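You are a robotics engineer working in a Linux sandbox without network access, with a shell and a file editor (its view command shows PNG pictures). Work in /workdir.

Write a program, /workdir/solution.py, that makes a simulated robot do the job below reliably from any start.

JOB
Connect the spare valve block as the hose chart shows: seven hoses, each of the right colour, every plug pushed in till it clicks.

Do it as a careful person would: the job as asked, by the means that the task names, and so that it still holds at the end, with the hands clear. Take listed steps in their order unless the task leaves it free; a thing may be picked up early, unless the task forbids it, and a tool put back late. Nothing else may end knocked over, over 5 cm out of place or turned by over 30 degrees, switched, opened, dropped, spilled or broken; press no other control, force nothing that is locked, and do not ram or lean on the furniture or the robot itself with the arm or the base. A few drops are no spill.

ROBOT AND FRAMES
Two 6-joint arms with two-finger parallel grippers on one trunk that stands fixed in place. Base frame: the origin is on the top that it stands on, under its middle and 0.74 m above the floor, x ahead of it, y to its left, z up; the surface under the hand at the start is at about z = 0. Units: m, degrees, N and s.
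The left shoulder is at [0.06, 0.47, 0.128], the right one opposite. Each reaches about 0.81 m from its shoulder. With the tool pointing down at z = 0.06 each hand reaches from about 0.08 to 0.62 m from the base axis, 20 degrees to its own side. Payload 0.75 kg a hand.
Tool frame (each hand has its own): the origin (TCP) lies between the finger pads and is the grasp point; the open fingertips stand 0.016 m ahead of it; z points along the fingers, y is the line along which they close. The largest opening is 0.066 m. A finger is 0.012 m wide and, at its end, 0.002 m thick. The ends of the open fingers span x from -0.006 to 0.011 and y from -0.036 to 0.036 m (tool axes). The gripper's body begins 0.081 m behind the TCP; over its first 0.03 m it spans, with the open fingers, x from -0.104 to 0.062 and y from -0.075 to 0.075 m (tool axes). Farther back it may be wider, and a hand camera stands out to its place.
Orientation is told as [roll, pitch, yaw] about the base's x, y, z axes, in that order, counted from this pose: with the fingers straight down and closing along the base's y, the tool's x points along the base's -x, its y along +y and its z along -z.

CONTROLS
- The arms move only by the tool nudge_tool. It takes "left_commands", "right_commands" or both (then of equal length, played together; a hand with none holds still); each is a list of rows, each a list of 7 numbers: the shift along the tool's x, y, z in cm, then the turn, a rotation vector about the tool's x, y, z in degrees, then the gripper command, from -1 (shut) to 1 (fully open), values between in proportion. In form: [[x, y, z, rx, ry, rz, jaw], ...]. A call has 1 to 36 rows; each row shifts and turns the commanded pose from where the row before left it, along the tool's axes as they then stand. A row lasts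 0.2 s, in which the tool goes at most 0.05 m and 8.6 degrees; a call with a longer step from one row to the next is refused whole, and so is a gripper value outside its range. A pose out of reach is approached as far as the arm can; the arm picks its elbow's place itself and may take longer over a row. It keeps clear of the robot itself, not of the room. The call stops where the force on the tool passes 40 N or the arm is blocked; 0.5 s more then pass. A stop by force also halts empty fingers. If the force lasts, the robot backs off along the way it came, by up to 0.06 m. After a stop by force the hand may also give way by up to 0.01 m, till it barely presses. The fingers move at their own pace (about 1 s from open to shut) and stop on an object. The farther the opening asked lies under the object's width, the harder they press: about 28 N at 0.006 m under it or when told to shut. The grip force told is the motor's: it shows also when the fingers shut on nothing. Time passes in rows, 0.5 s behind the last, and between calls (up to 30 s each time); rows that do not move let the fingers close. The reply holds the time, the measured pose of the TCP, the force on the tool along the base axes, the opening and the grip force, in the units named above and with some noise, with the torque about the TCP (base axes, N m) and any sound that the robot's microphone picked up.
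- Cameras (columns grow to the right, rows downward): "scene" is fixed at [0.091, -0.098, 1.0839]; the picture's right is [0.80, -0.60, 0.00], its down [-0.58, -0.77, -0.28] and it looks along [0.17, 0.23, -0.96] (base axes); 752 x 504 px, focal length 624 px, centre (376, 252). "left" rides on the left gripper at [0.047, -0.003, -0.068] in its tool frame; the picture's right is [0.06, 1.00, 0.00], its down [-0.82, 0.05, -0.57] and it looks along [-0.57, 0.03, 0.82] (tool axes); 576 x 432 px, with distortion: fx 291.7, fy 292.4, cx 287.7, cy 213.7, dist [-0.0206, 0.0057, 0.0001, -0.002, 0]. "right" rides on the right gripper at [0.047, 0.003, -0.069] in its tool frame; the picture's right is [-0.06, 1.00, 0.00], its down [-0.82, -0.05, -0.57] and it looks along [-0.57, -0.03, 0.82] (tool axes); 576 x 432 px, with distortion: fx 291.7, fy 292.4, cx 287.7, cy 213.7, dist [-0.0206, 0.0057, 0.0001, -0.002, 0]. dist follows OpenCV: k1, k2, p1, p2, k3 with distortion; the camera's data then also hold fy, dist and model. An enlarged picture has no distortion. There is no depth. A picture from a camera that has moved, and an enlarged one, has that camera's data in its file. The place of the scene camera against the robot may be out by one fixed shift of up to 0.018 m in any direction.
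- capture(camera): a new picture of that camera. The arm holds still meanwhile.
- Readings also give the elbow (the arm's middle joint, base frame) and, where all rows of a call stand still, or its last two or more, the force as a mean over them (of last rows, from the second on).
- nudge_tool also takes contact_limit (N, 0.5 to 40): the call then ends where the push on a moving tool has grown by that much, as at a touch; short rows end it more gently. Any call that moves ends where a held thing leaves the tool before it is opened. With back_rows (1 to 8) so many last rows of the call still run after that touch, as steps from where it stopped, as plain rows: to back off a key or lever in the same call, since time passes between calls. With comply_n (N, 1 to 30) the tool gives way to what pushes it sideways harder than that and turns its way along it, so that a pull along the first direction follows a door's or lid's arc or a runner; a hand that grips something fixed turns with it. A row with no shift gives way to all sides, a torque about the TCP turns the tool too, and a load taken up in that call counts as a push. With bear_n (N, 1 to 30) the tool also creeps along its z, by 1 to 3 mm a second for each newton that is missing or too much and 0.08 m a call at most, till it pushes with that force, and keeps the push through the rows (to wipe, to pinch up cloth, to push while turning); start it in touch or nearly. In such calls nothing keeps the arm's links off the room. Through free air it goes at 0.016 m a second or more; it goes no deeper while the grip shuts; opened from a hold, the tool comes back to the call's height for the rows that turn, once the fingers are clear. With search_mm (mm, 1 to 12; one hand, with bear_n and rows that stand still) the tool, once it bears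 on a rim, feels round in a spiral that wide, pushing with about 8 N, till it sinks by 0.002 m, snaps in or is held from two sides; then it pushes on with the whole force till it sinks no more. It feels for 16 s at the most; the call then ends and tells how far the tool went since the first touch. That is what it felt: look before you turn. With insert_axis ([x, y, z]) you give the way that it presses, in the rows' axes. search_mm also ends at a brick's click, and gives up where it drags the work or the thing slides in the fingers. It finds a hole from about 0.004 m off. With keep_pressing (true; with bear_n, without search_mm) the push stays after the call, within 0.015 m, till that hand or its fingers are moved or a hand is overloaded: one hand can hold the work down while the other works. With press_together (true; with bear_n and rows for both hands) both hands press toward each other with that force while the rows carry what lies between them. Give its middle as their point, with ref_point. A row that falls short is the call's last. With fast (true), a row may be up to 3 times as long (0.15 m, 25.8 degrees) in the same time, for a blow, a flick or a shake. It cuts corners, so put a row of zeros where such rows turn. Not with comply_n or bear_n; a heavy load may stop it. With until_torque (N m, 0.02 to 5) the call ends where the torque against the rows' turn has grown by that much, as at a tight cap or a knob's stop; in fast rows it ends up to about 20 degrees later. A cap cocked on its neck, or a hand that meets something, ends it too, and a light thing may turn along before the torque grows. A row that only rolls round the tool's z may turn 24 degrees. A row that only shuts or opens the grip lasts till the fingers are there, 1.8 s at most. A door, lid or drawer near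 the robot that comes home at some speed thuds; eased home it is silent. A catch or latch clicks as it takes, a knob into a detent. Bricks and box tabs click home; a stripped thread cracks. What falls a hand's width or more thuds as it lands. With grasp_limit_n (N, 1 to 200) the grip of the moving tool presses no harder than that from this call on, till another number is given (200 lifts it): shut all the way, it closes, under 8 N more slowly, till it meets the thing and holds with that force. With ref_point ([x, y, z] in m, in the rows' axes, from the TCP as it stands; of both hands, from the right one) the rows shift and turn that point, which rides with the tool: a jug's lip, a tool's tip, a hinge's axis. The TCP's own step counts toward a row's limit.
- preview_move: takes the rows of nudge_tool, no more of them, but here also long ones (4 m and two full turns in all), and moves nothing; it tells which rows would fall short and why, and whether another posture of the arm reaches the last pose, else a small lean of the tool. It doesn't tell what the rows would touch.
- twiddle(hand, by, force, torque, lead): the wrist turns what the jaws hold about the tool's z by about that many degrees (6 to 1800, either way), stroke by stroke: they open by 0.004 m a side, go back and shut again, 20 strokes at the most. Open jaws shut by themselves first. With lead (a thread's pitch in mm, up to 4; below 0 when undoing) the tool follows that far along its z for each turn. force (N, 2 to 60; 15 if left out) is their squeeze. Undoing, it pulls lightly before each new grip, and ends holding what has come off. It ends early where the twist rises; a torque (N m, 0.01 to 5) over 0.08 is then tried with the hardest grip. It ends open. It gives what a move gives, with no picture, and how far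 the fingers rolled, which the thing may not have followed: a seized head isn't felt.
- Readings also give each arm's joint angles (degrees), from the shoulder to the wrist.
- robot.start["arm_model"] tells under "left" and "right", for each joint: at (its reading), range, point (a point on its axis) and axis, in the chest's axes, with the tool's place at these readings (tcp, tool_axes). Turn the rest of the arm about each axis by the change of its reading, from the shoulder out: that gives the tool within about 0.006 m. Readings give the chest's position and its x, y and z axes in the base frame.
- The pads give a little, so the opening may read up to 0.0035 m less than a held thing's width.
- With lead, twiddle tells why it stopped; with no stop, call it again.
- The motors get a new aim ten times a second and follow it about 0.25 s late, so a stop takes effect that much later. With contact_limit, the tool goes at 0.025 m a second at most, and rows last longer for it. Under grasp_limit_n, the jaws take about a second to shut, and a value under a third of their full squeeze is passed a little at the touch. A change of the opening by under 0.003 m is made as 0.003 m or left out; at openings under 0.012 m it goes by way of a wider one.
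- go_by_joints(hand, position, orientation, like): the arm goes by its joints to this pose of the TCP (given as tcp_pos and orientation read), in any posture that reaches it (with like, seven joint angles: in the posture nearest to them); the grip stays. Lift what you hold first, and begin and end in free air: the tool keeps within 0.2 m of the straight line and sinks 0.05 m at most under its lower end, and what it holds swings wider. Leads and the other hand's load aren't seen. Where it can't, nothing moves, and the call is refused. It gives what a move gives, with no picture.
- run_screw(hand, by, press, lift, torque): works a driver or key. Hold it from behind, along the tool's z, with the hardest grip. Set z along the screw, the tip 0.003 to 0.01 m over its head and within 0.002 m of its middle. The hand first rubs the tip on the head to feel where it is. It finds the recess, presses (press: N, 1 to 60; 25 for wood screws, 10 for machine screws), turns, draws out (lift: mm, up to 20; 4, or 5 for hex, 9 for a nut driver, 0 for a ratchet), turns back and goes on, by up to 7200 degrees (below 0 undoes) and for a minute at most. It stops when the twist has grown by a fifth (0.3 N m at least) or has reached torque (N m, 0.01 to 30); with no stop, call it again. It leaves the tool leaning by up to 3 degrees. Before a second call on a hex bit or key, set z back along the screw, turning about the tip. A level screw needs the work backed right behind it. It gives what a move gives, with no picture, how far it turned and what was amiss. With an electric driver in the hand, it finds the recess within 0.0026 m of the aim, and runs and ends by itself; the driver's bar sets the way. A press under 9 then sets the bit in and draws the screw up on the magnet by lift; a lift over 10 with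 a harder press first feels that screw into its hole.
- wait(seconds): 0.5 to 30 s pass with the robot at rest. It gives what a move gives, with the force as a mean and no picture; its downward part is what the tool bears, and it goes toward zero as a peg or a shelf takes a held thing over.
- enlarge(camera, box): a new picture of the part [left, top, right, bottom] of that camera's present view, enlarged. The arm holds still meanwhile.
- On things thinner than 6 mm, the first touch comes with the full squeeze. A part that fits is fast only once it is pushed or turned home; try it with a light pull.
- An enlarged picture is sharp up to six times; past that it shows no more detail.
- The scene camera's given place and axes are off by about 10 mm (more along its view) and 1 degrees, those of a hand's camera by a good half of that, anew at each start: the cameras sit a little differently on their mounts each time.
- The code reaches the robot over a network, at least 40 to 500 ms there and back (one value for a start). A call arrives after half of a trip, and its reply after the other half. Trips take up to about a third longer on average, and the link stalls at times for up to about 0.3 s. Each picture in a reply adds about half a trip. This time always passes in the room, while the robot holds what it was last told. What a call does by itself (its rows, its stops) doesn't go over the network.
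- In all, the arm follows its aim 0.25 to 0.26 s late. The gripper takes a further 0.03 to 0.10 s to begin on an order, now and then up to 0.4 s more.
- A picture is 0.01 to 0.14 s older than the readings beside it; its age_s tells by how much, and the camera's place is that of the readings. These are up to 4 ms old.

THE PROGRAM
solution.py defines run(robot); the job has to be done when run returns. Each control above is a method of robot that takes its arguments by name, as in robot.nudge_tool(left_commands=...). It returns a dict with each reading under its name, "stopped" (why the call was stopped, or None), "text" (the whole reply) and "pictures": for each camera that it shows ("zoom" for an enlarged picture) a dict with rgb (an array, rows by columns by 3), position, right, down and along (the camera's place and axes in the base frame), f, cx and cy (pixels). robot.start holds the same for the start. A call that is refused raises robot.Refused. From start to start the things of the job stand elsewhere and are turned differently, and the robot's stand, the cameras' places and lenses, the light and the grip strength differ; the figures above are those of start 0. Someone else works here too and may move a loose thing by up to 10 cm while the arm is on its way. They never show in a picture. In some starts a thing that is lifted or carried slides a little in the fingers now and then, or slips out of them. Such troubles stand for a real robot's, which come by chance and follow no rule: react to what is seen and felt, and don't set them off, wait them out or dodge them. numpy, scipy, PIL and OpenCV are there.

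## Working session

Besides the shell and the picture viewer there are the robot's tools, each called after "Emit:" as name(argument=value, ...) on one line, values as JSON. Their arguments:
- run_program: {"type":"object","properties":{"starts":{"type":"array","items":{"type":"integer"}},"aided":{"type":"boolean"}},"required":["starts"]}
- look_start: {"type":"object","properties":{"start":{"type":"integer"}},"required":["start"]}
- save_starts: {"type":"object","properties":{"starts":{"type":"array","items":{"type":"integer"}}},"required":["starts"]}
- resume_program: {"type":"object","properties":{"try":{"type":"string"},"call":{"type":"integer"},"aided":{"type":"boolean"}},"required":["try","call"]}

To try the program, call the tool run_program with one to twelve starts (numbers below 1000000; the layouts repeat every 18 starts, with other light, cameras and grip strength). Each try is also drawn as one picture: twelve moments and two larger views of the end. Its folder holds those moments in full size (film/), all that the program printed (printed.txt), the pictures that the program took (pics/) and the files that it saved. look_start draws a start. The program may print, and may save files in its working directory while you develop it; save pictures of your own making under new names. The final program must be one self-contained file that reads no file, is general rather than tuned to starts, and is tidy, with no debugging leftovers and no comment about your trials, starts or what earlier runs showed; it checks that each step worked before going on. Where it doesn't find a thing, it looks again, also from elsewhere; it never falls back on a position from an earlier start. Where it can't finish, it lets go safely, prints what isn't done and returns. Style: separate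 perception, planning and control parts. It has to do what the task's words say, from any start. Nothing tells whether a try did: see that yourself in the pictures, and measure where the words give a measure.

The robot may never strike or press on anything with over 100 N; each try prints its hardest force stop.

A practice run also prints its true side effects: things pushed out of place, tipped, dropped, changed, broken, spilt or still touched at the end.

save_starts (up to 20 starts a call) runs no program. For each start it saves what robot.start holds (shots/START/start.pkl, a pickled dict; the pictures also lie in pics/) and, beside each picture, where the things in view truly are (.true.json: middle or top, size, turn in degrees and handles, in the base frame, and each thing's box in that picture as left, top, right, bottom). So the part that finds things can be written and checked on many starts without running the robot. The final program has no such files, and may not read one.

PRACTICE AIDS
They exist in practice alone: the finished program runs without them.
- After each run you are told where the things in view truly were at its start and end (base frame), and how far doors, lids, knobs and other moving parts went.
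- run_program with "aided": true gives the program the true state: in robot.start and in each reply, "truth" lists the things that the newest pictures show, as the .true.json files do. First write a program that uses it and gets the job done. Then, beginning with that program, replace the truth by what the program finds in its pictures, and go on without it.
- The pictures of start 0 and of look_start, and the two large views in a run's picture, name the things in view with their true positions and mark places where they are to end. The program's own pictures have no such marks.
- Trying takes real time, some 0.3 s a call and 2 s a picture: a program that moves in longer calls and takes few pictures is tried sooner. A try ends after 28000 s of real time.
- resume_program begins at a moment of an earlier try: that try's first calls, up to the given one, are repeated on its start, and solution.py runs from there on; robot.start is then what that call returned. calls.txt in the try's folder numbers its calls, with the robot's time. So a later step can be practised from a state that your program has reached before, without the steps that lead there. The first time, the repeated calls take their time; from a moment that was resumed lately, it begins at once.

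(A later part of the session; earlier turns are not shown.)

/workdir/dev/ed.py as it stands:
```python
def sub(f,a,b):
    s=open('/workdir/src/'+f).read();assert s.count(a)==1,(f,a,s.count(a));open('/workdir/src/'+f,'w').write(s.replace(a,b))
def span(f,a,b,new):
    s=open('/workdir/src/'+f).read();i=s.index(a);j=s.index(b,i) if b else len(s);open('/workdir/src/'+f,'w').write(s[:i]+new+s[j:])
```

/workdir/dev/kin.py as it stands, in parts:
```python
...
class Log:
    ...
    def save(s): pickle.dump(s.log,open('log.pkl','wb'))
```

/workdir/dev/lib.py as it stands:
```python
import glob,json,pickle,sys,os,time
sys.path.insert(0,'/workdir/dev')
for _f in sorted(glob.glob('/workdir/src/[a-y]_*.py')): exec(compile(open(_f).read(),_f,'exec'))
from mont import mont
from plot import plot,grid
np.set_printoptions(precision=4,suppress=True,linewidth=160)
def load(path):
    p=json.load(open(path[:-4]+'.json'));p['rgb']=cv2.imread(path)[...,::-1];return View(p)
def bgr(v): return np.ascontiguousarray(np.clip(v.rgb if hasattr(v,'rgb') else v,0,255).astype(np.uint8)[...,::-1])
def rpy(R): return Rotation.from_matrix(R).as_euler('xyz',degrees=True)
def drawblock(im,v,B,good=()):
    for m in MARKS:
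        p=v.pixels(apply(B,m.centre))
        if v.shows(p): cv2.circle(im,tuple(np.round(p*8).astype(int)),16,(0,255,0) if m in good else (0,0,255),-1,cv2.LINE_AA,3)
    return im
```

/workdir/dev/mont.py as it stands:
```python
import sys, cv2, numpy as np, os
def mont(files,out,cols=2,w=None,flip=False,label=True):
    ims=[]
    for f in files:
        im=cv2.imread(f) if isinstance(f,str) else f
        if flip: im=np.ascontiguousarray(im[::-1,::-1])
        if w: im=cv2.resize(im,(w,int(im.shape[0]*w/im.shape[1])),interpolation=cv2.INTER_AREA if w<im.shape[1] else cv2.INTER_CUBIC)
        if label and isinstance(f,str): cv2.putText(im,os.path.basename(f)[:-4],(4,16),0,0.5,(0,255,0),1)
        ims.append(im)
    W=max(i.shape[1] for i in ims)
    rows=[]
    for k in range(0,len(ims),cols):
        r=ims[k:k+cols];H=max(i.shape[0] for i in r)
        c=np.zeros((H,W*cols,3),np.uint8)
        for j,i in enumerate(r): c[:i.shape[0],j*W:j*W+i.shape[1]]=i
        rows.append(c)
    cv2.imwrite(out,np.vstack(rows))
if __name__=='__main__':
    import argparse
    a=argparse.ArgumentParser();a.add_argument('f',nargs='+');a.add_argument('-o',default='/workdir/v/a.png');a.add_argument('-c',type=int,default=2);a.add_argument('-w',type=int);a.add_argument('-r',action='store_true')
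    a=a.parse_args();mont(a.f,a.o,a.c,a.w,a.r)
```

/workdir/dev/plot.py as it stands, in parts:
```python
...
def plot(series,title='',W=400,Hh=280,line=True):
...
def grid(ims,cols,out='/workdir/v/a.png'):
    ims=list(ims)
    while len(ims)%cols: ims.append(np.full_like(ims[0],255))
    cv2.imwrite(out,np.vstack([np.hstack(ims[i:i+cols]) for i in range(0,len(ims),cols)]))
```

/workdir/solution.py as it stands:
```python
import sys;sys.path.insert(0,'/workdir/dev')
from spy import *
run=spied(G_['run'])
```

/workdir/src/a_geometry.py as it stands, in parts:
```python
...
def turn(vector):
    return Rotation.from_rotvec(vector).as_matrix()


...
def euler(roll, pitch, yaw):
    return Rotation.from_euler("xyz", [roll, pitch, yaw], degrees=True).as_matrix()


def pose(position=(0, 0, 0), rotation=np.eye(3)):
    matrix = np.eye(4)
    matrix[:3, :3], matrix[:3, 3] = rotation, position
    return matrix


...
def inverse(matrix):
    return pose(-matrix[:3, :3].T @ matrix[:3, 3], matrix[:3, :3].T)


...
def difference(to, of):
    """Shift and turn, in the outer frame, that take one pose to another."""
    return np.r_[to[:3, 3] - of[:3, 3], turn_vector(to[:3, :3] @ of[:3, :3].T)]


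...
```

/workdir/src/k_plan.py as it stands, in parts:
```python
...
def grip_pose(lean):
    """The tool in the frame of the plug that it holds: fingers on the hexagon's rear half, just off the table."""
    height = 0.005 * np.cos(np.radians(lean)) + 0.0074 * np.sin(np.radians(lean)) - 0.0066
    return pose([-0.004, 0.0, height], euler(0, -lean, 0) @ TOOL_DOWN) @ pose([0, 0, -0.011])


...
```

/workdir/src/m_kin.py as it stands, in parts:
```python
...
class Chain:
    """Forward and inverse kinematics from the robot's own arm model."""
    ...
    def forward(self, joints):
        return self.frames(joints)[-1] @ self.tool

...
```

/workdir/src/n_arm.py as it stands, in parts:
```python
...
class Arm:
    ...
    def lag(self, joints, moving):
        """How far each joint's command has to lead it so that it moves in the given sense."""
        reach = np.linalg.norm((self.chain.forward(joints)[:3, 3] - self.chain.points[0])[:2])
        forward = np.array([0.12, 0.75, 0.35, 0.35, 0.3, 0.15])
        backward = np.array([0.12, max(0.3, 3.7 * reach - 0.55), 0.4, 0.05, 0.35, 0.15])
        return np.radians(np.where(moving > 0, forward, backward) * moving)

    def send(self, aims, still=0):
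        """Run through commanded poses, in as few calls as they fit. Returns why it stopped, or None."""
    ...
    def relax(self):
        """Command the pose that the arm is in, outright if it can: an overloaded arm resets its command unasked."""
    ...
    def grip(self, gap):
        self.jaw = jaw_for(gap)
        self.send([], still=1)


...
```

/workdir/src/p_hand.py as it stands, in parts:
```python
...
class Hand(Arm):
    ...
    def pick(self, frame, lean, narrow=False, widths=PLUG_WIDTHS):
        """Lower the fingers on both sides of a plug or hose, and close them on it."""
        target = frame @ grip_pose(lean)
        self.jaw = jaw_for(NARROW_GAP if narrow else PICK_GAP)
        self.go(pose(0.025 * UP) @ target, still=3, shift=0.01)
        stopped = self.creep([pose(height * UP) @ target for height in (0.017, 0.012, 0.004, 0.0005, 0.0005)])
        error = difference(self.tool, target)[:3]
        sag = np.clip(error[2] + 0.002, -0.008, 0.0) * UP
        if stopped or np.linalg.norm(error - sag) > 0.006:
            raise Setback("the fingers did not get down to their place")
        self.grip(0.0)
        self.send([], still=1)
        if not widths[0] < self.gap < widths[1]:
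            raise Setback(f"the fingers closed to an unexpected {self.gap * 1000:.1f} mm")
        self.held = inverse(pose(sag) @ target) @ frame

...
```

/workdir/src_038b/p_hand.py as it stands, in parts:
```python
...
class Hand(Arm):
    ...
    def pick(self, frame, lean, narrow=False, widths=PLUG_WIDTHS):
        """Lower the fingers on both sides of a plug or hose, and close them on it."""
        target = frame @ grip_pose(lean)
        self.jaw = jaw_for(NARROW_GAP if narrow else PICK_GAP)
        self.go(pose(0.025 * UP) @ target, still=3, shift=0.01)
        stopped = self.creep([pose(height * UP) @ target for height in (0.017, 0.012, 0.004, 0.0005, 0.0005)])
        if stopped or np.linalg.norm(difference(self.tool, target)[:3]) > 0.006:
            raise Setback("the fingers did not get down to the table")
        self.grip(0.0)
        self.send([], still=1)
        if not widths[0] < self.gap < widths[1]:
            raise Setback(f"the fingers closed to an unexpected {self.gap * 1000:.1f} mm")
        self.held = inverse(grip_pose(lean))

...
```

```bash
cd /workdir/runs; cat > ../dev/slides.py <<'E'
import re,glob,sys,numpy as np
def vec(s): return np.array(s.split(),float)
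S=[]
for f in sorted(glob.glob(sys.argv[1]+'_start*/detail.txt')):
    cur=None;last=None;cre=None
    for l in open(f):
        if 'creep err' in l: cre=vec(re.search(r'\[(.*?)\]',l)[1]);cur=[]
        elif 'press 1.2' in l and cur is not None: cur.append(vec(re.search(r'\[(.*?)\]',l)[1]))
        elif l.startswith('   tip'):
            t=vec(re.search(r'\[(.*?)\]',l)[1])
            if cur: S.append((f[9:11],last,cre,np.array(cur),t))
            cur=None;last=t
print(len(S),'slides; misses',sum(s[4][0]<3.5 for s in S))
if len(sys.argv)>2:
  for f,l,c,p,t in S:
    if t[0]<3.5: print(f,'from',l[1:],'creep',c,'|',' '.join('%.0f/%.0f/%.0f'%(q[0]+12.86,q[1],q[2]) for q in p[:8]),'| tip',t)
ok=np.array([s[4][0]>=3.5 for s in S]);cz=np.array([s[2][2] for s in S])
for lo,hi in((-20,-6),(-6,-4),(-4,-2),(-2,0),(0,2),(2,20)):
    m=(cz>=lo)&(cz<hi);print('creep z',lo,hi,m.sum(),'ok',ok[m].sum())
E
python ../dev/slides.py 046 v | cut -c1-170 | awk 'NR<=26 || /creep z/'
```

```text
226 slides; misses 57
52 from [  1.7 -11. ] creep [-1.   0.6 -6.7] | -0/0/-5 1/-1/-3 1/-2/-3 1/-2/-2 1/-2/-1 1/-2/-1 1/-2/-0 1/-2/0 | tip [ 1.2 -1.3 -3.8]
52 from [ 1.2 -2.3] creep [-0.8  0.7 -8.1] | -0/0/-7 1/-0/-6 1/-1/-6 1/-2/-5 1/-2/-4 1/-2/-4 1/-2/-3 1/-2/-3 | tip [ 0.3 -1.  -5.4]
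52 from [-1.  -9.5] creep [-1.6 -0.8 -5.8] | 0/1/-4 2/1/-3 2/1/-3 2/1/-3 2/1/-3 2/1/-3 2/1/-2 2/1/-1 | tip [-0.7 -1.5 -6. ]
54 from [  1.7 -13.1] creep [-1.2  1.9 -8.4] | 0/-2/-6 0/-1/-6 0/-2/-6 0/-2/-6 0/-2/-6 0/-2/-6 0/-2/-5 1/-2/-3 | tip [ 0.1 -0.6 -8.8]
54 from [ 1.6 -8.6] creep [-1.8  1.4 -7.6] | -1/0/-7 1/-0/-5 1/-1/-5 1/-1/-5 1/-1/-5 1/-1/-4 1/-1/-3 1/-2/-2 | tip [-0.2 -0.1 -6.6]
54 from [ 0.4 -0.1] creep [-2.   2.1 -8.1] | -2/1/-6 0/-0/-5 0/-1/-4 0/-1/-4 0/-2/-4 0/-2/-4 0/-2/-3 0/-2/-3 | tip [-0.4 -1.3 -4.7]
54 from [  3.5 -10.8] creep [-0.1  0.9 -7.2] | -0/1/-7 -0/-1/-6 -0/-1/-6 -0/-1/-5 -0/-2/-4 -0/-2/-4 -0/-3/-3 -0/-3/-2 | tip [-1.  -1.9 -5.5]
54 from [-0.3 -0.4] creep [-0.7 -0.5 -6.2] | -1/1/-7 -0/0/-6 -1/-0/-7 -1/-1/-6 -1/-2/-5 -1/-2/-5 -1/-3/-5 -1/-3/-5 | tip [-1.1 -2.2 -7.6]
54 from [ -0.8 -11.9] creep [-0.4  0.3 -9.1] | 1/0/-6 1/1/-6 1/1/-5 1/2/-5 2/2/-2 2/2/-1 2/2/-0 3/2/0 | tip [ -0.9   0.8 -10.3]
55 from [  2.2 -12.6] creep [-2.3 -0.1 -9.7] | -0/1/-8 0/0/-8 -0/-1/-7 -0/-2/-4 -0/-3/-4 0/-3/-3 0/-3/-2 0/-3/-1 | tip [ 0.3 -1.7 -5.9]
55 from [ 1.1 -4.9] creep [ -0.1   2.5 -10.8] | -0/0/-9 0/-0/-8 -0/-2/-8 -0/-2/-7 -0/-2/-7 -0/-2/-6 -0/-2/-6 -0/-2/-6 | tip [-0.3 -1.8 -8.6]
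55 from [  4.7 -14.2] creep [-0.9  1.8 -7.9] | 0/1/-6 0/1/-6 0/-0/-6 0/-4/-2 0/-4/-2 0/-4/-2 0/-4/-2 0/-4/-2 | tip [ 0.6 -3.8 -5.4]
55 from [  1.5 -11.3] creep [-1.3  0.  -7.2] | -0/0/-7 0/-0/-6 0/-1/-6 0/-1/-5 -0/-2/-4 -0/-2/-4 0/-2/-3 0/-2/-2 | tip [-0.5 -0.6 -5.7]
56 from [  3.8 -11.1] creep [-1.6  1.  -8.6] | -1/-1/-6 0/-1/-6 0/-1/-6 0/-1/-6 0/-1/-6 0/-2/-5 0/-2/-5 1/-2/-4 | tip [-0.7 -1.2 -8.1]
56 from [ 0.6 -1.5] creep [-1.8  3.  -7.9] | -2/1/-7 -0/0/-5 0/-2/-3 0/-2/-3 0/-2/-3 0/-2/-3 0/-2/-3 0/-2/-3 | tip [-0.4 -1.  -4.9]
56 from [ 2.  -3.5] creep [-1.   1.9 -7.8] | -1/2/-7 0/-0/-5 0/-2/-4 0/-2/-3 0/-2/-3 0/-2/-4 0/-2/-4 1/-2/-3 | tip [ 0.2 -1.8 -6.1]
56 from [  0.4 -11.4] creep [-1.2 -2.3 -8.2] | -0/-1/-5 1/-1/-4 1/1/-4 1/1/-4 1/2/-2 1/3/-2 1/3/-2 1/3/-1 | tip [ 0.5  1.6 -5.2]
56 from [-0.9 -1.6] creep [-0.7 -1.3 -1.1] | 0/-1/1 1/-1/2 1/-1/2 1/-1/2 1/-0/2 1/-0/2 1/-0/2 1/0/2 | tip [ 2.1 -0.7 -1.2]
56 from [ -4.1 -10.8] creep [-2.3 -0.9 -7.9] | -2/1/-6 1/-0/-6 1/2/-4 1/2/-2 1/2/-2 1/2/-2 1/3/-2 1/2/-1 | tip [ 0.7  1.7 -5.6]
56 from [-1.5 -0.7] creep [-2.6 -1.9 -7.8] | -4/-2/-8 -1/-1/-6 1/1/-4 1/2/-2 1/2/-2 1/2/-2 1/2/-2 1/3/-2 | tip [ 0.4  1.9 -5.2]
56 from [  3.3 -15.2] creep [ -0.8   0.2 -10.6] | -1/1/-10 1/-1/-7 0/-2/-6 1/-2/-6 0/-2/-4 1/-3/-2 1/-3/-2 1/-2/-2 | tip [-0.1 -1.6 -6.8]
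57 from [  1.8 -13.4] creep [-0.5 -0.5 -8.5] | 1/1/-8 2/-1/-7 2/-1/-7 2/-1/-6 2/-1/-5 2/-2/-4 2/-2/-4 2/-2/-3 | tip [ 0.9  0.6 -9.9]
57 from [ 1.3 -1.1] creep [-0.7  2.5 -8.9] | -0/-0/-6 2/-1/-4 1/-1/-4 2/-1/-3 1/-2/-2 1/-2/-2 1/-2/-2 1/-2/-2 | tip [ 1.1 -1.1 -4.5]
57 from [  0.7 -12.2] creep [-0.6 -1.6 -8.6] | 1/1/-8 1/0/-6 1/-1/-4 1/-2/-3 1/-2/-1 1/-2/-1 1/-2/-0 3/-2/2 | tip [ -0.2   2.1 -11.4]
58 from [-2.1 -8.9] creep [-1.3  0.8 -5.6] | 0/0/-4 0/0/-4 0/1/-4 0/1/-4 0/1/-4 0/2/-3 1/2/-2 1/2/-1 | tip [-0.4  0.8 -5.2]
creep z -20 -6 84 ok 39
creep z -6 -4 46 ok 42
creep z -4 -2 38 ok 38
creep z -2 0 43 ok 38
creep z 0 2 12 ok 11
creep z 2 20 3 ok 1
```

```bash
cd /workdir; grep -n -E 'call (1[6-9][0-9]|2[0-9][0-9]) fit' runs/046_start54/detail.txt | sed -n 1,30p | cut -c1-60 | tail -22; cat dev/leads.py | head -40
```

```text
121:   #23 call 164 fit q 0.33 [-0.2 -0.1 -0.5] [ 1.   2.7 -
125:   #24 call 167 fit q 0.36 [-0.9  0.3  0.5] [-0.5  1.4 -
142:   #25 call 185 fit q 0.36 [ 2.6 -0.6  0.2] [-6.4  1.1  
156:   #26 call 200 fit q 0.38 [-0.5 -0.1 -0.1] [-6.   0.6  
163:   #29 call 211 fit q 0.36 [-0.8 -0.8  0.6] [ 0.9  2.3 -
164:   #30 call 211 fit q 0.34 [ 0.4 -0.8 -4.1] [ 0.8  4.3 -
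165:   #31 call 211 fit q 0.26 [  2.2  -0.9 -11.1] [-0.2  6.
166:   #32 call 211 fit q 0.21 [-0.3 -0.3 -6.7] [-3.3 19.2 -
167:   #33 call 211 fit q 0.18 [0.3 0.7 2. ] [-2.3  8.7 -2.5
170:   #34 call 213 fit q 0.39 [-1.5 -0.8  1.6] [-0.5  2.2 -
172:   #35 call 226 fit q 0.31 [-0.1 -0.3  0.6] [ 1.9 -4.5 -
190:   #36 call 247 fit q 0.31 [-5.5  0.1 -2.3] [30.6  7.6  
193:   #37 call 250 fit q 0.30 [ 0.   0.2 -0.1] [30.9 -0.2  
206:   #38 call 266 fit q 0.30 [-0.7  0.2 -0.4] [29.2  4.4 -
209:   #39 call 269 fit q 0.28 [-0.   0.1 -0.1] [29.5  0.2 -
223:   #40 call 286 fit q 0.28 [-1.2  0.1 -0.6] [29.   3.7  
226:   #41 call 289 fit q 0.27 [ 0.3 -0.1 -0.2] [29.6  0.3  
from data import *
rows=[]
def meas(o,s): return pose(o[s+'_tcp_pos'],euler(*o[s+'_orientation'])@TOOL_DOWN)
for f in sorted(glob.glob('/workdir/runs/03[128]_start*/log.pkl')):
    L=pickle.load(open(f,'rb'));aim={s:meas(L[0][2],s) for s in ('left','right')};prev={};t=0
    for i,(n,k,o) in enumerate(L[1:],1):
        dt=o.get('time_s',t)-t;t=o.get('time_s',t)
        if n!='nudge_tool': continue
        s='left' if 'left_commands' in k else 'right'
        for r in k[s+'_commands']: aim[s]=aim[s]@pose(np.array(r[:3])/100,turn(np.radians(r[3:6])))
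        m=meas(o,s)
        if o['stopped']: aim[s]=m
        d=difference(aim[s],m);rec=[f.split('/')[-2],i,s,np.linalg.norm(d[:3])*1000,np.degrees(np.linalg.norm(d[3:])),np.linalg.norm(o[s+'_force']),len(k[s+'_commands']),dt,bool(o['stopped']),o.get('heard',''),None]
        if s in prev: prev[s][-1]=rec
        prev[s]=rec;rows.append(rec)
rows.sort(key=lambda r:-r[3])
for r in rows[:40]:
    n=r[-1];print(*r[:3],'lead %.1f mm %.1f deg F %.0f rows %d dt %.1f'%tuple(r[3:8]),r[9],'| next','%.1f mm %.1f deg F %.0f rows %d dt %.1f'%tuple(n[3:8]),'STOP'*n[8],n[9])
print()
rows=[r for r in rows if not r[8]];rows.sort(key=lambda r:-r[5])
for r in rows[:15]:
    n=r[-1];print(*r[:3],'lead %.1f mm %.1f deg F %.0f rows %d dt %.1f'%tuple(r[3:8]),r[9],'| next','%.1f mm %.1f deg F %.0f rows %d dt %.1f'%tuple(n[3:8]),'STOP'*n[8],n[9])
```

```bash
cd /workdir; cat > dev/jc.py <<'E'
from lib import *
def meas(o,s): return pose(o[s+'_tcp_pos'],euler(*o[s+'_orientation'])@TOOL_DOWN)
def joint_log(run):
    L=pickle.load(open(f'/workdir/runs/{run}/log.pkl','rb'));aim={s:meas(L[0][2],s) for s in ('left','right')}
    ch={s:Chain(L[0][2],s) for s in aim};out={}
    for i,(n,k,o) in enumerate(L[1:],1):
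        if n=='go_by_joints': s=k['hand'];aim[s]=pose(k['position'],euler(*k['orientation'])@TOOL_DOWN)
        elif n=='nudge_tool':
            s='left' if 'left_commands' in k else 'right'
            for r in k[s+'_commands']: aim[s]=aim[s]@pose(np.array(r[:3])/100,turn(np.radians(r[3:6])))
        else: out[i]=None;continue
        m=meas(o,s)
        if o['stopped']: aim[s]=m
        q0=np.radians(np.delete(o[s+'_joint angles'],2));q=ch[s].inverse(m,q0);c=ch[s].inverse(aim[s],q0)
        if q is None or c is None: out[i]=None;continue
        out[i]=dict(s=s,q=np.degrees(q),c=np.degrees(c),pos=m[:3,3],F=o[s+'_force'],rows=len(k.get(s+'_commands',[])),t=o['time_s'],stop=bool(o['stopped']),gap=o[s+'_finger_gap'])
    return out
if __name__=='__main__':
    J=joint_log(sys.argv[1]);last=None
    np.set_printoptions(formatter={'float':lambda x:'%5.2f'%x})
    for i in range(int(sys.argv[2]),int(sys.argv[3])+1):
        j=J[i]
        if j is None: print(i,'-');continue
        print(i,j['rows'],'xyz %.1f %.1f %.1f'%tuple(j['pos']*1000),'dq',j['q']-last['q'] if last else '','lead',j['c']-j['q'],'F %.0f'%np.linalg.norm(j['F']));last=j
E
cd dev; python jc.py 046_start54 224 233; python jc.py 046_start54 248 258; python jc.py 046_start54 287 296
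```

```text
224 6 xyz 337.3 109.0 33.8 dq  lead [ 0.07 -0.13 -0.94 -0.52  0.08  0.55] F 15
225 4 xyz 354.8 108.2 33.5 dq [-1.90  1.70 -2.77  0.40  0.62 -2.56] lead [-0.01 -0.45 -0.45 -0.36  0.22  0.32] F 16
226 -
227 2 xyz 361.2 108.1 35.3 dq [-2.46  1.03 -3.28  6.47  2.57 -6.36] lead [ 0.02 -0.29 -0.77 -0.25  0.54  0.39] F 16
228 2 xyz 365.2 107.6 39.2 dq [-0.28  0.11 -0.99 -0.09  0.83 -0.52] lead [-0.13 -1.59 -0.45 -0.40 -0.00  0.37] F 10
229 2 xyz 368.5 107.2 40.7 dq [-0.29  0.04 -0.33 -0.07 -0.15  0.18] lead [-0.20 -2.00 -0.36 -0.23 -0.51  0.14] F 6
230 2 xyz 371.9 107.7 41.6 dq [-0.42 -0.04 -0.09  0.06 -0.38 -0.27] lead [-0.10 -2.05 -0.62 -0.21 -0.28 -0.28] F 5
231 2 xyz 372.4 108.1 36.3 dq [-0.08  0.90 -0.47  0.09  0.37 -0.51] lead [-0.14 -0.22 -0.74 -0.24  0.17 -0.16] F 16
232 2 xyz 374.7 107.1 36.9 dq [-0.15  0.23 -0.51  0.01  0.09 -0.50] lead [-0.07 -0.63 -0.64 -0.33  0.01  0.08] F 9
233 2 xyz 376.5 106.3 38.7 dq [-0.18  0.02 -0.44  0.23  0.17 -0.41] lead [-0.07 -0.81 -0.55 -0.67 -0.18  0.33] F 17
248 3 xyz 343.6 109.1 34.6 dq  lead [ 0.29 -2.47  0.34 -0.61 -0.39  0.45] F 17
249 4 xyz 360.4 106.7 45.6 dq [-1.69 -0.05 -2.11  0.09  0.01 -2.09] lead [-0.26 -1.11 -0.52 -0.11 -0.46 -0.29] F 8
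250 -
251 2 xyz 364.8 106.0 38.4 dq [-0.69  1.38 -0.94  0.83 -0.24 -1.21] lead [-0.33 -0.39 -0.52 -0.02 -0.23 -0.51] F 16
252 2 xyz 368.8 108.6 40.0 dq [-0.60 -0.03 -0.33  0.22  0.37 -1.09] lead [-0.18 -1.59 -0.61 -0.44  0.06 -0.01] F 8
253 2 xyz 372.2 108.1 41.9 dq [-0.30  0.02 -0.38 -0.10 -0.10 -0.14] lead [-0.22 -1.99 -0.79 -0.22 -0.34 -0.19] F 5
254 2 xyz 375.4 107.0 44.6 dq [-0.31 -0.05 -0.46  0.14 -0.10 -0.73] lead [-0.19 -2.07 -0.75 -0.26 -0.34  0.13] F 7
255 2 xyz 376.2 108.7 38.3 dq [-0.10  0.97 -0.33 -0.14  0.43  0.13] lead [-0.31 -0.31 -0.72 -0.04 -0.12 -0.26] F 15
256 2 xyz 378.0 107.4 40.2 dq [-0.14  0.01 -0.42  0.16  0.03 -0.28] lead [-0.22 -0.51 -0.72 -0.30 -0.26 -0.21] F 13
257 2 xyz 380.1 106.2 41.9 dq [-0.17  0.05 -0.44  0.15  0.01 -0.48] lead [-0.18 -0.74 -0.64 -0.56 -0.34  0.07] F 6
258 2 xyz 380.1 105.9 42.0 dq [ 0.03 -0.03  0.06 -0.10 -0.14  0.10] lead [-0.47 -0.85 -1.00 -0.61 -0.20 -0.15] F 11
287 3 xyz 345.1 109.6 35.1 dq  lead [ 0.44 -2.26  0.09 -0.53  0.16  0.49] F 16
288 4 xyz 360.8 106.5 45.6 dq [-1.65 -0.09 -1.95  0.06 -0.28 -2.22] lead [-0.26 -1.03 -0.68 -0.10 -0.12 -0.08] F 3
289 -
290 2 xyz 366.5 108.2 37.8 dq [-0.73  1.31 -0.47 -0.31 -0.43 -0.17] lead [-0.13 -0.20 -0.87 -0.17  0.02 -0.25] F 13
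291 2 xyz 370.1 106.9 41.8 dq [-0.25 -0.01 -0.79  0.08  0.43 -0.80] lead [-0.29 -1.46 -0.59 -0.12 -0.01 -0.06] F 9
292 2 xyz 373.1 107.1 42.7 dq [-0.46  0.01 -0.29  0.34 -0.23 -0.58] lead [-0.26 -1.76 -0.60  0.00 -0.38  0.14] F 4
293 2 xyz 377.5 106.3 45.8 dq [-0.47 -0.03 -0.60  0.18 -0.09 -0.48] lead [-0.09 -1.82 -0.39 -0.40 -0.46  0.24] F 7
294 2 xyz 378.3 106.1 39.5 dq [-0.02  0.87 -0.02 -0.57 -0.41  0.71] lead [-0.21 -0.19 -0.38  0.22 -0.20 -0.41] F 6
295 2 xyz 379.8 107.8 38.6 dq [-0.40  0.05 -0.05  0.55 -0.09 -0.73] lead [-0.09 -0.38 -0.60 -0.49 -0.13  0.20] F 13
296 2 xyz 380.1 106.8 39.3 dq [ 0.01  0.03 -0.22  0.12  0.04 -0.33] lead [-0.21 -0.60 -0.75 -0.76 -0.25  0.34] F 16
```

```bash
cd /workdir/dev; cat > jfit.py <<'E'
from jc import *
from multiprocessing import Pool
if __name__=='__main__':
    runs=[os.path.basename(r) for r in sorted(glob.glob('/workdir/runs/'+sys.argv[1]+'_start*'))]
    Js=Pool(8).map(joint_log,runs);pickle.dump(dict(zip(runs,Js)),open('/tmp/J.pkl','wb'))
E
python jfit.py 046; cat plot.py | head -30; nproc
```

```text
import numpy as np, cv2
COL=[(200,0,0),(0,0,220),(0,150,0),(0,140,255),(180,0,180),(120,120,0),(0,0,0)]
def plot(series,title='',W=400,Hh=280,line=True):
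    im=np.full((Hh,W,3),255,np.uint8)
    xs=np.concatenate([np.asarray(s[0],float) for s in series]);ys=np.concatenate([np.asarray(s[1],float) for s in series])
    x0,x1,y0,y1=xs.min(),xs.max()+1e-9,ys.min(),ys.max()+1e-9
    f=lambda x,y:(int(45+(x-x0)/(x1-x0)*(W-55)),int(Hh-20-(y-y0)/(y1-y0)*(Hh-40)))
    for v in np.linspace(y0,y1,5): cv2.line(im,f(x0,v),f(x1,v),(225,225,225));cv2.putText(im,f'{v:.3g}',(0,f(x0,v)[1]+4),0,0.38,(0,0,0))
    for v in np.linspace(x0,x1,5): cv2.line(im,f(v,y0),f(v,y1),(225,225,225));cv2.putText(im,f'{v:.3g}',(f(v,y0)[0]-14,Hh-4),0,0.38,(0,0,0))
    for k,s in enumerate(series):
        P=[f(x,y) for x,y in zip(s[0],s[1])]
        if line: cv2.polylines(im,[np.array(P)],False,COL[k%7])
        for p in P: cv2.circle(im,p,2,COL[k%7],-1)
    cv2.putText(im,title,(50,13),0,0.45,(0,0,0));return im
def grid(ims,cols,out='/workdir/v/a.png'):
    ims=list(ims)
    while len(ims)%cols: ims.append(np.full_like(ims[0],255))
    cv2.imwrite(out,np.vstack([np.hstack(ims[i:i+cols]) for i in range(0,len(ims),cols)]))
2
```

```bash
cd /workdir/dev; cat > jplot.py <<'E'
from lib import *
J=pickle.load(open('/tmp/J.pkl','rb'));R=[]
for r,(run,L) in enumerate(J.items()):
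    last={}
    for i,j in L.items():
        if j is None: continue
        s=j['s'];p=last.get(s);last[s]=j
        if p is None or j['stop'] or not 2<=j['rows']<=5 or j['gap']<0.01 or np.linalg.norm(j['F'])>28: continue
        reach=np.hypot(j['pos'][0]-0.06,abs(j['pos'][1])-0.47 if (j['pos'][1]>0)==(s=='left') else abs(j['pos'][1])+0.47)
        R.append(np.r_[r,s=='left',reach,j['pos'][2],j['rows'],j['gap'],j['q']-p['q'],j['c']-j['q'],j['q']])
R=np.array(R);np.save('/tmp/R.npy',R);ims=[]
for k in range(6):
    dq,ld=R[:,6+k],np.clip(R[:,12+k],-3.5,2)
    ims.append(plot([(R[m,2],ld[m]) for m in (dq>0.25,dq<-0.25)],f'joint {k} lead vs reach (blue fwd, red back)',560,330,line=False))
grid(ims,3)
E
python jplot.py
```

```text
(no output)
```

View /workdir/v/a.png

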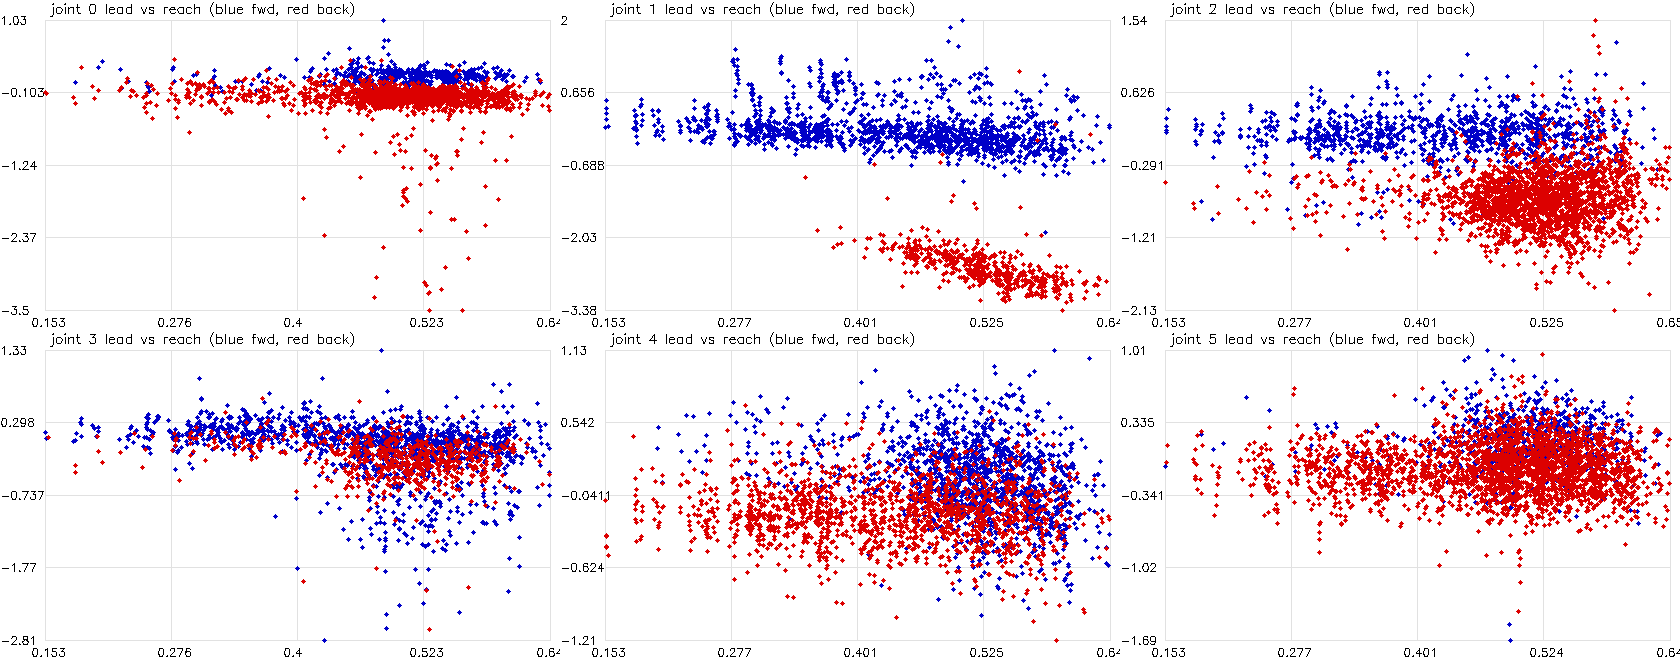

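```bash
cd /workdir/dev; cp /tmp/J.pkl /tmp/J046.pkl; cp /tmp/R.npy /tmp/R046.npy; python jfit.py 038; python jplot.py; cd ../runs; python ../dev/slides.py 038
```

```text
172 slides; misses 0
creep z -20 -6 0 ok 0
creep z -6 -4 1 ok 1
creep z -4 -2 14 ok 14
creep z -2 0 93 ok 93
creep z 0 2 62 ok 62
creep z 2 20 2 ok 2
```

View /workdir/v/a.png

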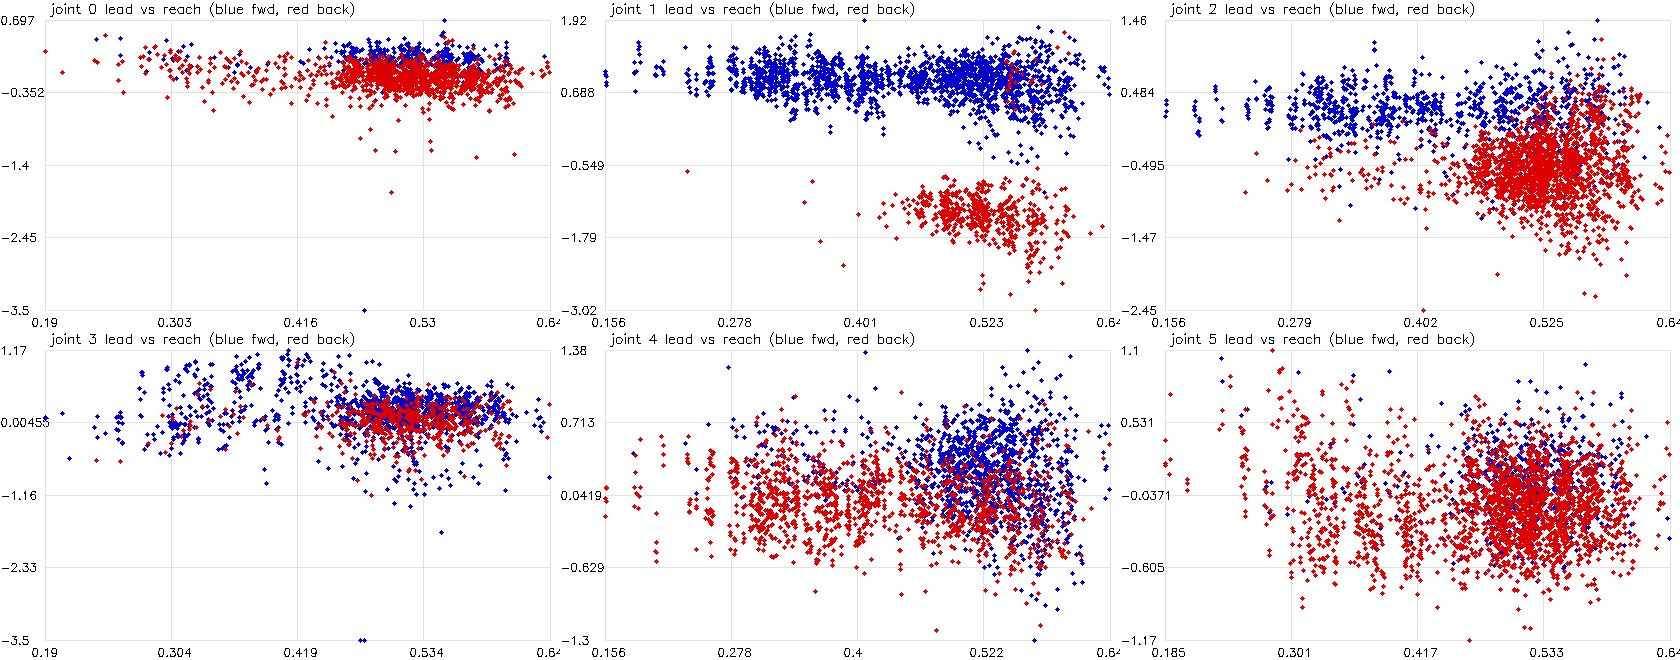

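```bash
cd /workdir; ls runs | tail -22 | tr '\n' ' '; for r in runs/04[0-4]*; do echo "-- $r"; cat $r/solution.py | head -24 | cut -c1-170; cut -c1-200 $r/printed.txt | head -14; done 2>/dev/null | tail -90; python - <<'E'
import pickle,glob
L=pickle.load(open('/workdir/runs/046_start54/log.pkl','rb'))
for n,k,o in L:
    if n=='go_by_joints': print(o['text'][-700:]);print([k for k in o]);break
E
```

```text
039_start50 039_start51 039_start52 039_start53 040_start51 041_start51 042_start51 043_start51 044_start51 045_start52 046_start52 046_start54 046_start55 046_start56 046_start57 046_start58 046_start59 046_start60 046_start61 046_start62 046_start63 046_start64 -- runs/040_start51
def run(robot):
    print(robot.start["text"])
    print({k: v for k, v in robot.start.items() if k not in ("pictures", "arm_model", "text", "truth")})
    print(robot.preview_move(left_commands=[[0, 0, 0, 0, 0, 0, -1]])["text"])
    print(robot.wait(seconds=1)["text"])
time_s: 217.5
left_tcp_pos: [0.3549, 0.018, 0.0389]
left_orientation: [-0.4, -13.7, 2.9]
left_force: [11.8, -0.1, 1.1]
left_ft_torque: [-0.25, -0.33, -0.12]
left_finger_gap: 0.0077
left_grip_force: 2.7
left_joint angles: [61.3, 38.0, 0.0, 70.4, -13.2, 65.8, 68.9]
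left_elbow: [0.1711, 0.267, 0.3281]
right_tcp_pos: [0.1976, -0.4199, 0.3003]
right_orientation: [1.1, -2.2, 19.3]
right_force: [-0.3, -0.7, 0.5]
right_ft_torque: [0.0, 0.01, -0.02]
right_finger_gap: 0.066
-- runs/041_start51
def run(robot):
    print([l for l in robot.start["text"].split("\n") if not l.startswith(("right", "chest"))])
['time_s: 215.9', 'left_tcp_pos: [0.3739, 0.0234, 0.0428]', 'left_orientation: [-0.7, -15.6, 3.3]', 'left_force: [-30.8, 18.2, -7.0]', 'left_ft_torque: [-0.49, 0.3, 0.05]', 'left_finger_gap: 0.0071', 
-- runs/042_start51
def run(robot):
    def show(o): print([l for l in o["text"].split("\n") if not l.startswith(("right", "chest","left_j","left j","left_e","left_g","left_ft"))])
    show(robot.start)
    for _ in range(2): show(robot.nudge_tool(left_commands=[[0,0,0,0,0,0,-0.794]]*2))
['time_s: 215.9', 'left_tcp_pos: [0.3739, 0.0234, 0.0428]', 'left_orientation: [-0.7, -15.6, 3.3]', 'left_force: [-30.8, 18.2, -7.0]', 'left_finger_gap: 0.0071', 'stops so far: 1, the hardest at 40 N'
['time_s: 217.5', 'left_tcp_pos: [0.3736, 0.0238, 0.043]', 'left_orientation: [-0.6, -15.4, 3.4]', 'left_force: [-4.2, 6.9, -0.7]', 'left_mean force: [-4.06, 7.05, -1.32]', 'left_finger_gap: 0.0068', 
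['time_s: 218.5', 'left_tcp_pos: [0.3736, 0.0238, 0.043]', 'left_orientation: [-0.6, -15.4, 3.4]', 'left_force: [-3.5, 6.1, -0.9]', 'left_mean force: [-3.71, 6.56, -1.11]', 'left_finger_gap: 0.0068', 
-- runs/043_start51
def run(robot):
    def show(o): print([l for l in o["text"].split("\n") if not l.startswith(("right", "chest","left j","left_e","left_g","left_ft"))])
    o=robot.start;show(o)
    try:
        o=robot.go_by_joints(hand="left",position=o["left_tcp_pos"],orientation=o["left_orientation"],like=o["left_joint angles"]);show(o)
    except robot.Refused as e: print("refused",e)
    for _ in range(2): show(robot.nudge_tool(left_commands=[[0,0,0,0,0,0,-0.794]]*2))
['time_s: 215.9', 'left_tcp_pos: [0.3739, 0.0234, 0.0428]', 'left_orientation: [-0.7, -15.6, 3.3]', 'left_force: [-30.8, 18.2, -7.0]', 'left_finger_gap: 0.0071', 'left_joint angles: [59.8, 38.1, 0.0, 
['time_s: 217.3', 'left_tcp_pos: [0.3735, 0.0242, 0.0425]', 'left_orientation: [-0.5, -15.6, 3.6]', 'left_force: [1.9, -2.8, 7.4]', 'left_finger_gap: 0.0066', 'left_joint angles: [59.8, 38.1, 0.0, 69.
['time_s: 218.3', 'left_tcp_pos: [0.3736, 0.0244, 0.0421]', 'left_orientation: [-0.5, -15.7, 3.5]', 'left_force: [2.4, -3.9, 8.1]', 'left_mean force: [2.39, -4.22, 8.27]', 'left_finger_gap: 0.0066', '
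['time_s: 219.4', 'left_tcp_pos: [0.3735, 0.0245, 0.0417]', 'left_orientation: [-0.4, -15.7, 3.4]', 'left_force: [1.6, -4.2, 8.5]', 'left_mean force: [1.88, -3.63, 8.21]', 'left_finger_gap: 0.0066', '
-- runs/044_start51
def run(robot):
    def show(o): print([l for l in o["text"].split("\n") if not l.startswith(("right", "chest","left j","left_e","left_g","left_ft"))])
    o=robot.start;show(o)
    try:
        o=robot.go_by_joints(hand="left",position=o["left_tcp_pos"],orientation=o["left_orientation"],like=o["left_joint angles"]);show(o)
    except robot.Refused as e: print("refused",e)
    for _ in range(2): show(robot.nudge_tool(left_commands=[[0,0,0,0,0,0,-0.794]]*2))
['time_s: 214.7', 'left_tcp_pos: [0.3737, 0.0235, 0.0423]', 'left_orientation: [-0.6, -15.8, 3.2]', 'left_force: [-24.0, 13.7, -2.8]', 'left_finger_gap: 0.007', 'left_joint angles: [59.9, 38.1, 0.0, 7
['time_s: 215.7', 'left_tcp_pos: [0.3736, 0.024, 0.0422]', 'left_orientation: [-0.5, -15.8, 3.2]', 'left_force: [-2.6, 2.4, 5.4]', 'left_finger_gap: 0.0068', 'left_joint angles: [59.9, 38.0, 0.0, 70.1
['time_s: 216.7', 'left_tcp_pos: [0.3737, 0.0241, 0.0419]', 'left_orientation: [-0.5, -15.8, 3.2]', 'left_force: [-1.3, 2.8, 5.9]', 'left_mean force: [-2.03, 3.3, 6.11]', 'left_finger_gap: 0.0068', 'l
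['time_s: 217.8', 'left_tcp_pos: [0.3737, 0.0243, 0.0416]', 'left_orientation: [-0.4, -15.8, 3.1]', 'left_force: [-2.0, 3.7, 4.9]', 'left_mean force: [-2.15, 3.35, 5.86]', 'left_finger_gap: 0.0066', '
time_s: 90.9
left_tcp_pos: [0.382, 0.0387, 0.0444]
left_orientation: [1.1, -23.0, -1.9]
left_force: [0.0, 1.5, 5.8]
left_ft_torque: [0.16, 0.05, 0.06]
left_finger_gap: 0.0146
left_grip_force: 31.0
left_joint angles: [60.6, 34.5, 0.0, 77.8, -23.7, 58.6, 69.7]
left_elbow: [0.167, 0.2788, 0.342]
right_tcp_pos: [0.1831, -0.4117, 0.3007]
right_orientation: [5.8, 0.9, 27.4]
right_force: [0.6, 0.9, 0.1]
right_ft_torque: [0.02, -0.02, -0.02]
right_finger_gap: 0.066
right_grip_force: 0.0
right_joint angles: [17.2, -38.8, 0.0, 109.3, 6.0, 111.3, -8.1]
right_elbow: [-0.075, -0.512, 0.3992]
chest position: [-0.0001, -0.0001, 0.1281]
chest axes: [[1.0, 0.0, 0.0], [0.0, 1.0, 0.0], [0.0, 0.0, 1.0]]
['stopped', 'text', 'time_s', 'left_tcp_pos', 'left_orientation', 'left_force', 'left_ft_torque', 'left_finger_gap', 'left_grip_force', 'left_joint angles', 'left_elbow', 'right_tcp_pos', 'right_orientation', 'right_force', 'right_ft_torque', 'right_finger_gap', 'right_grip_force', 'right_joint angles', 'right_elbow', 'chest position', 'chest axes', 'pictures']
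```

```bash
cd /workdir; cut -c150-420 runs/042_start51/printed.txt; echo; tail -n +15 runs/040_start51/printed.txt | cut -c1-260 | grep -v -E '^(right|chest|left_[jefgo])'| head -20; python - <<'E'
import pickle,glob,re,collections
C=collections.Counter()
for f in sorted(glob.glob('/workdir/runs/03[128]_start*/log.pkl')):
    L=pickle.load(open(f,'rb'));last=0
    for i,(n,k,o) in enumerate(L):
        for l in o['text'].split('\n'):
            if not l.startswith(('left_','right_','time_s','chest','left joints','right joints','truth')): C[re.sub(r'[-\d.]+','#',l.replace('left','H').replace('right','H'))[:330]]+=1
        m=re.search(r'stops so far: (\d+)',o['text'])
        if m:
            if int(m[1])>last and not o['stopped']: print('silent',f[14:25],i,n)
            last=int(m[1])
for k,v in C.most_common(14): print(v,k)
E
```

```text
ap: 0.0071', 'stops so far: 1, the hardest at 40 N']
 [-4.06, 7.05, -1.32]', 'left_finger_gap: 0.0068', 'stops so far: 1, the hardest at 40 N']
 [-3.71, 6.56, -1.11]', 'left_finger_gap: 0.0068', 'stops so far: 1, the hardest at 40 N']

left joints allow a turn about the tool's z of: [240.0, -100.0]
stops so far: 1, the hardest at 40 N
{'stopped': None, 'time_s': 217.5, 'left_tcp_pos': [0.3549, 0.018, 0.0389], 'left_orientation': [-0.4, -13.7, 2.9], 'left_force': [11.8, -0.1, 1.1], 'left_ft_torque': [-0.25, -0.33, -0.12], 'left_finger_gap': 0.0077, 'left_grip_force': 2.7, 'left_joint angles'
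every row is in reach
time_s: 219.3
left_tcp_pos: [0.3537, 0.0178, 0.0386]
left_mean force: [11.03, 0.66, 1.27]
stops so far: 1, the hardest at 40 N
23474 stops so far: #, the hardest at # N
2968 # times; it has an f, cx and cy of its own
2407 taken
734 head pan, tilt: [#, #]
496 heard: snap
430 stopped in row # (H hand): the force on the tool passed its limit at # N (the readings are from after the stop); the commanded pose is now the measured one
40 stopped in row # (H hand): the held thing H the tool; the commanded pose is now the measured one
5 heard: thud
```

```bash
cd /workdir; grep -n "def relax" -A8 src_038b/n_arm.py; cd dev; python - <<'E'
from lib import *
J=pickle.load(open('/tmp/J.pkl','rb'));D=[]
for run,L in J.items():
    last={}
    for i,j in L.items():
        if j is None: continue
        p=last.get(j['s']);last[j['s']]=j
        if p and not j['stop'] and np.abs(j['c']-p['q']).max()<0.03 and j['rows']>=2:
            D.append((np.linalg.norm(j['pos']-p['pos'])*1000,np.linalg.norm(p['F']),run,i,p['stop']))
D.sort(reverse=True);print(len(D));print([(round(d[0],1),round(d[1]),d[2][-2:],d[3],d[4]) for d in D[:12]]);print(np.percentile([d[0] for d in D],[50,90,99]))
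E
```

```text
178:    def relax(self):
179-        self.send([self.chain.forward(self.joints)], still=1)
180-        self.moving = np.zeros(6)
181-
182-    def grip(self, gap):
183-        self.jaw = jaw_for(gap)
184-        self.send([], still=1)
185-
186-
176
[(np.float64(2.1), 1, '40', 737, True), (np.float64(1.8), 15, '40', 88, True), (np.float64(1.5), 12, '34', 517, True), (np.float64(1.4), 17, '32', 748, True), (np.float64(1.2), 23, '30', 972, False), (np.float64(1.1), 19, '30', 76, True), (np.float64(0.8), 21, '34', 729, True), (np.float64(0.7), 16, '39', 667, True), (np.float64(0.6), 28, '34', 503, False), (np.float64(0.6), 23, '36', 169, False), (np.float64(0.6), 27, '40', 939, False), (np.float64(0.6), 21, '35', 769, False)]
[0.1732 0.3742 1.5888]
```

```bash
cd /workdir/dev; python - <<'E'
from lib import *
J=pickle.load(open('/tmp/J.pkl','rb'));D=[]
for run,L in J.items():
    last={}
    for i,j in L.items():
        if j is None: continue
        p=last.get(j['s']);last[j['s']]=j
        if p and not j['stop'] and not p['stop'] and np.abs(j['c']-p['q']).max()<0.15 and j['rows']>=2:
            D.append((np.linalg.norm(j['pos']-p['pos'])*1000,np.linalg.norm(p['F']),run,i,p['stop']))
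D.sort(reverse=True);print(len(D),[(round(float(d[0]),1),round(d[1])) for d in D[:8]])
from ed import *
span('n_arm.py', "    def relax(self):", "    def grip(self, gap):", '''    def relax(self):
        """Command the pose that the arm is in. If it then moves off, an overload had reset its command unannounced."""
        before, here = self.joints, self.chain.forward(self.joints)
        self.send([here], still=1)
        self.moving = np.zeros(6)
        if np.linalg.norm(difference(self.chain.forward(self.joints), here)[:3]) > 0.005:
            self.moving = np.sign(self.joints - before) * (np.abs(self.joints - before) > np.radians(0.2))
            self.aim = self.chain.forward(self.joints + self.lag(self.joints, self.moving))

''')
sub('p_hand.py','''        error = difference(self.tool, target)[:3]
        sag = np.clip(error[2] + 0.002, -0.008, 0.0) * UP
        if stopped or np.linalg.norm(error - sag) > 0.006:
''','''        if stopped or np.linalg.norm(difference(self.tool, target)[:3]) > 0.006:
''')
sub('p_hand.py','self.held = inverse(pose(sag) @ target) @ frame','self.held = inverse(grip_pose(lean))')
E
cd ..; sed -n '/def fetch_hose/,/def fetch_tail/p' src/r_job.py
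```

```text
220 [(41.7, 39), (4.5, 20), (4.5, 35), (4.0, 31), (3.5, 31), (2.6, 36), (2.4, 39), (2.1, 38)]
    def fetch_hose(self, hand, port):
        """Take a free hose of the port's colour by one plug, and lay it out before the port."""
        ports = [name for name in self.chart if self.hand_for(name) is hand]
        mouth, tail = hand.mouth(port), tail_places(hand.block, ports, hand.sign)[port]
        colour = self.chart[port][1]

        def route(frame):
            return laying_route(frame, mouth, tail, hand)

        def plugs(survey, _, free):
            return [(self.grip_cost(hand, plug, route) + hose_cost(survey, plug, course, hand.sign), plug)
                    for plug, course in free if plug.colour == colour]

        def plugs_or_drags(survey, tails, free):
            options = plugs(survey, tails, free)
            if any(cost < LAST_RESORT for cost, _ in options):
                return options
            drags = [Drag(survey, course, steps, about, hand.sign) for plug, course in free if plug.colour == colour
                     for steps in (3, 6, 12, 20) for about in (0, 180)]
            return options + [(drag.cost + self.grip_cost(hand, drag, drag.route), drag) for drag in drags]
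        choice = self.look_for(hand, HOSE_VIEWS, plugs_or_drags)
        if isinstance(choice, Drag):
            self.drag(hand, choice)
            choice = self.look_for(hand, HOSE_VIEWS, plugs)
        self.take(hand, choice, route)
        self.route = rising_route(mouth)

    def drag(self, hand, drag):
        """Shift a hose whose plugs cannot be gripped where they lie."""
        self.misses.append(drag.centre)
        lean = self.lean_for(hand, drag.frame, drag.route)
        hand.travel(pose(0.045 * UP) @ drag.frame @ grip_pose(lean))
        hand.pick(drag.frame, lean, widths=HOSE_WIDTHS)
        self.route = [drag.frame] + drag.route(drag.frame)
        hand.go(*hand.along(self.route[1:], hand.held), still=1, shift=0.015)
        hand.let_go()

    def fetch_tail(self, hand, lower):
```

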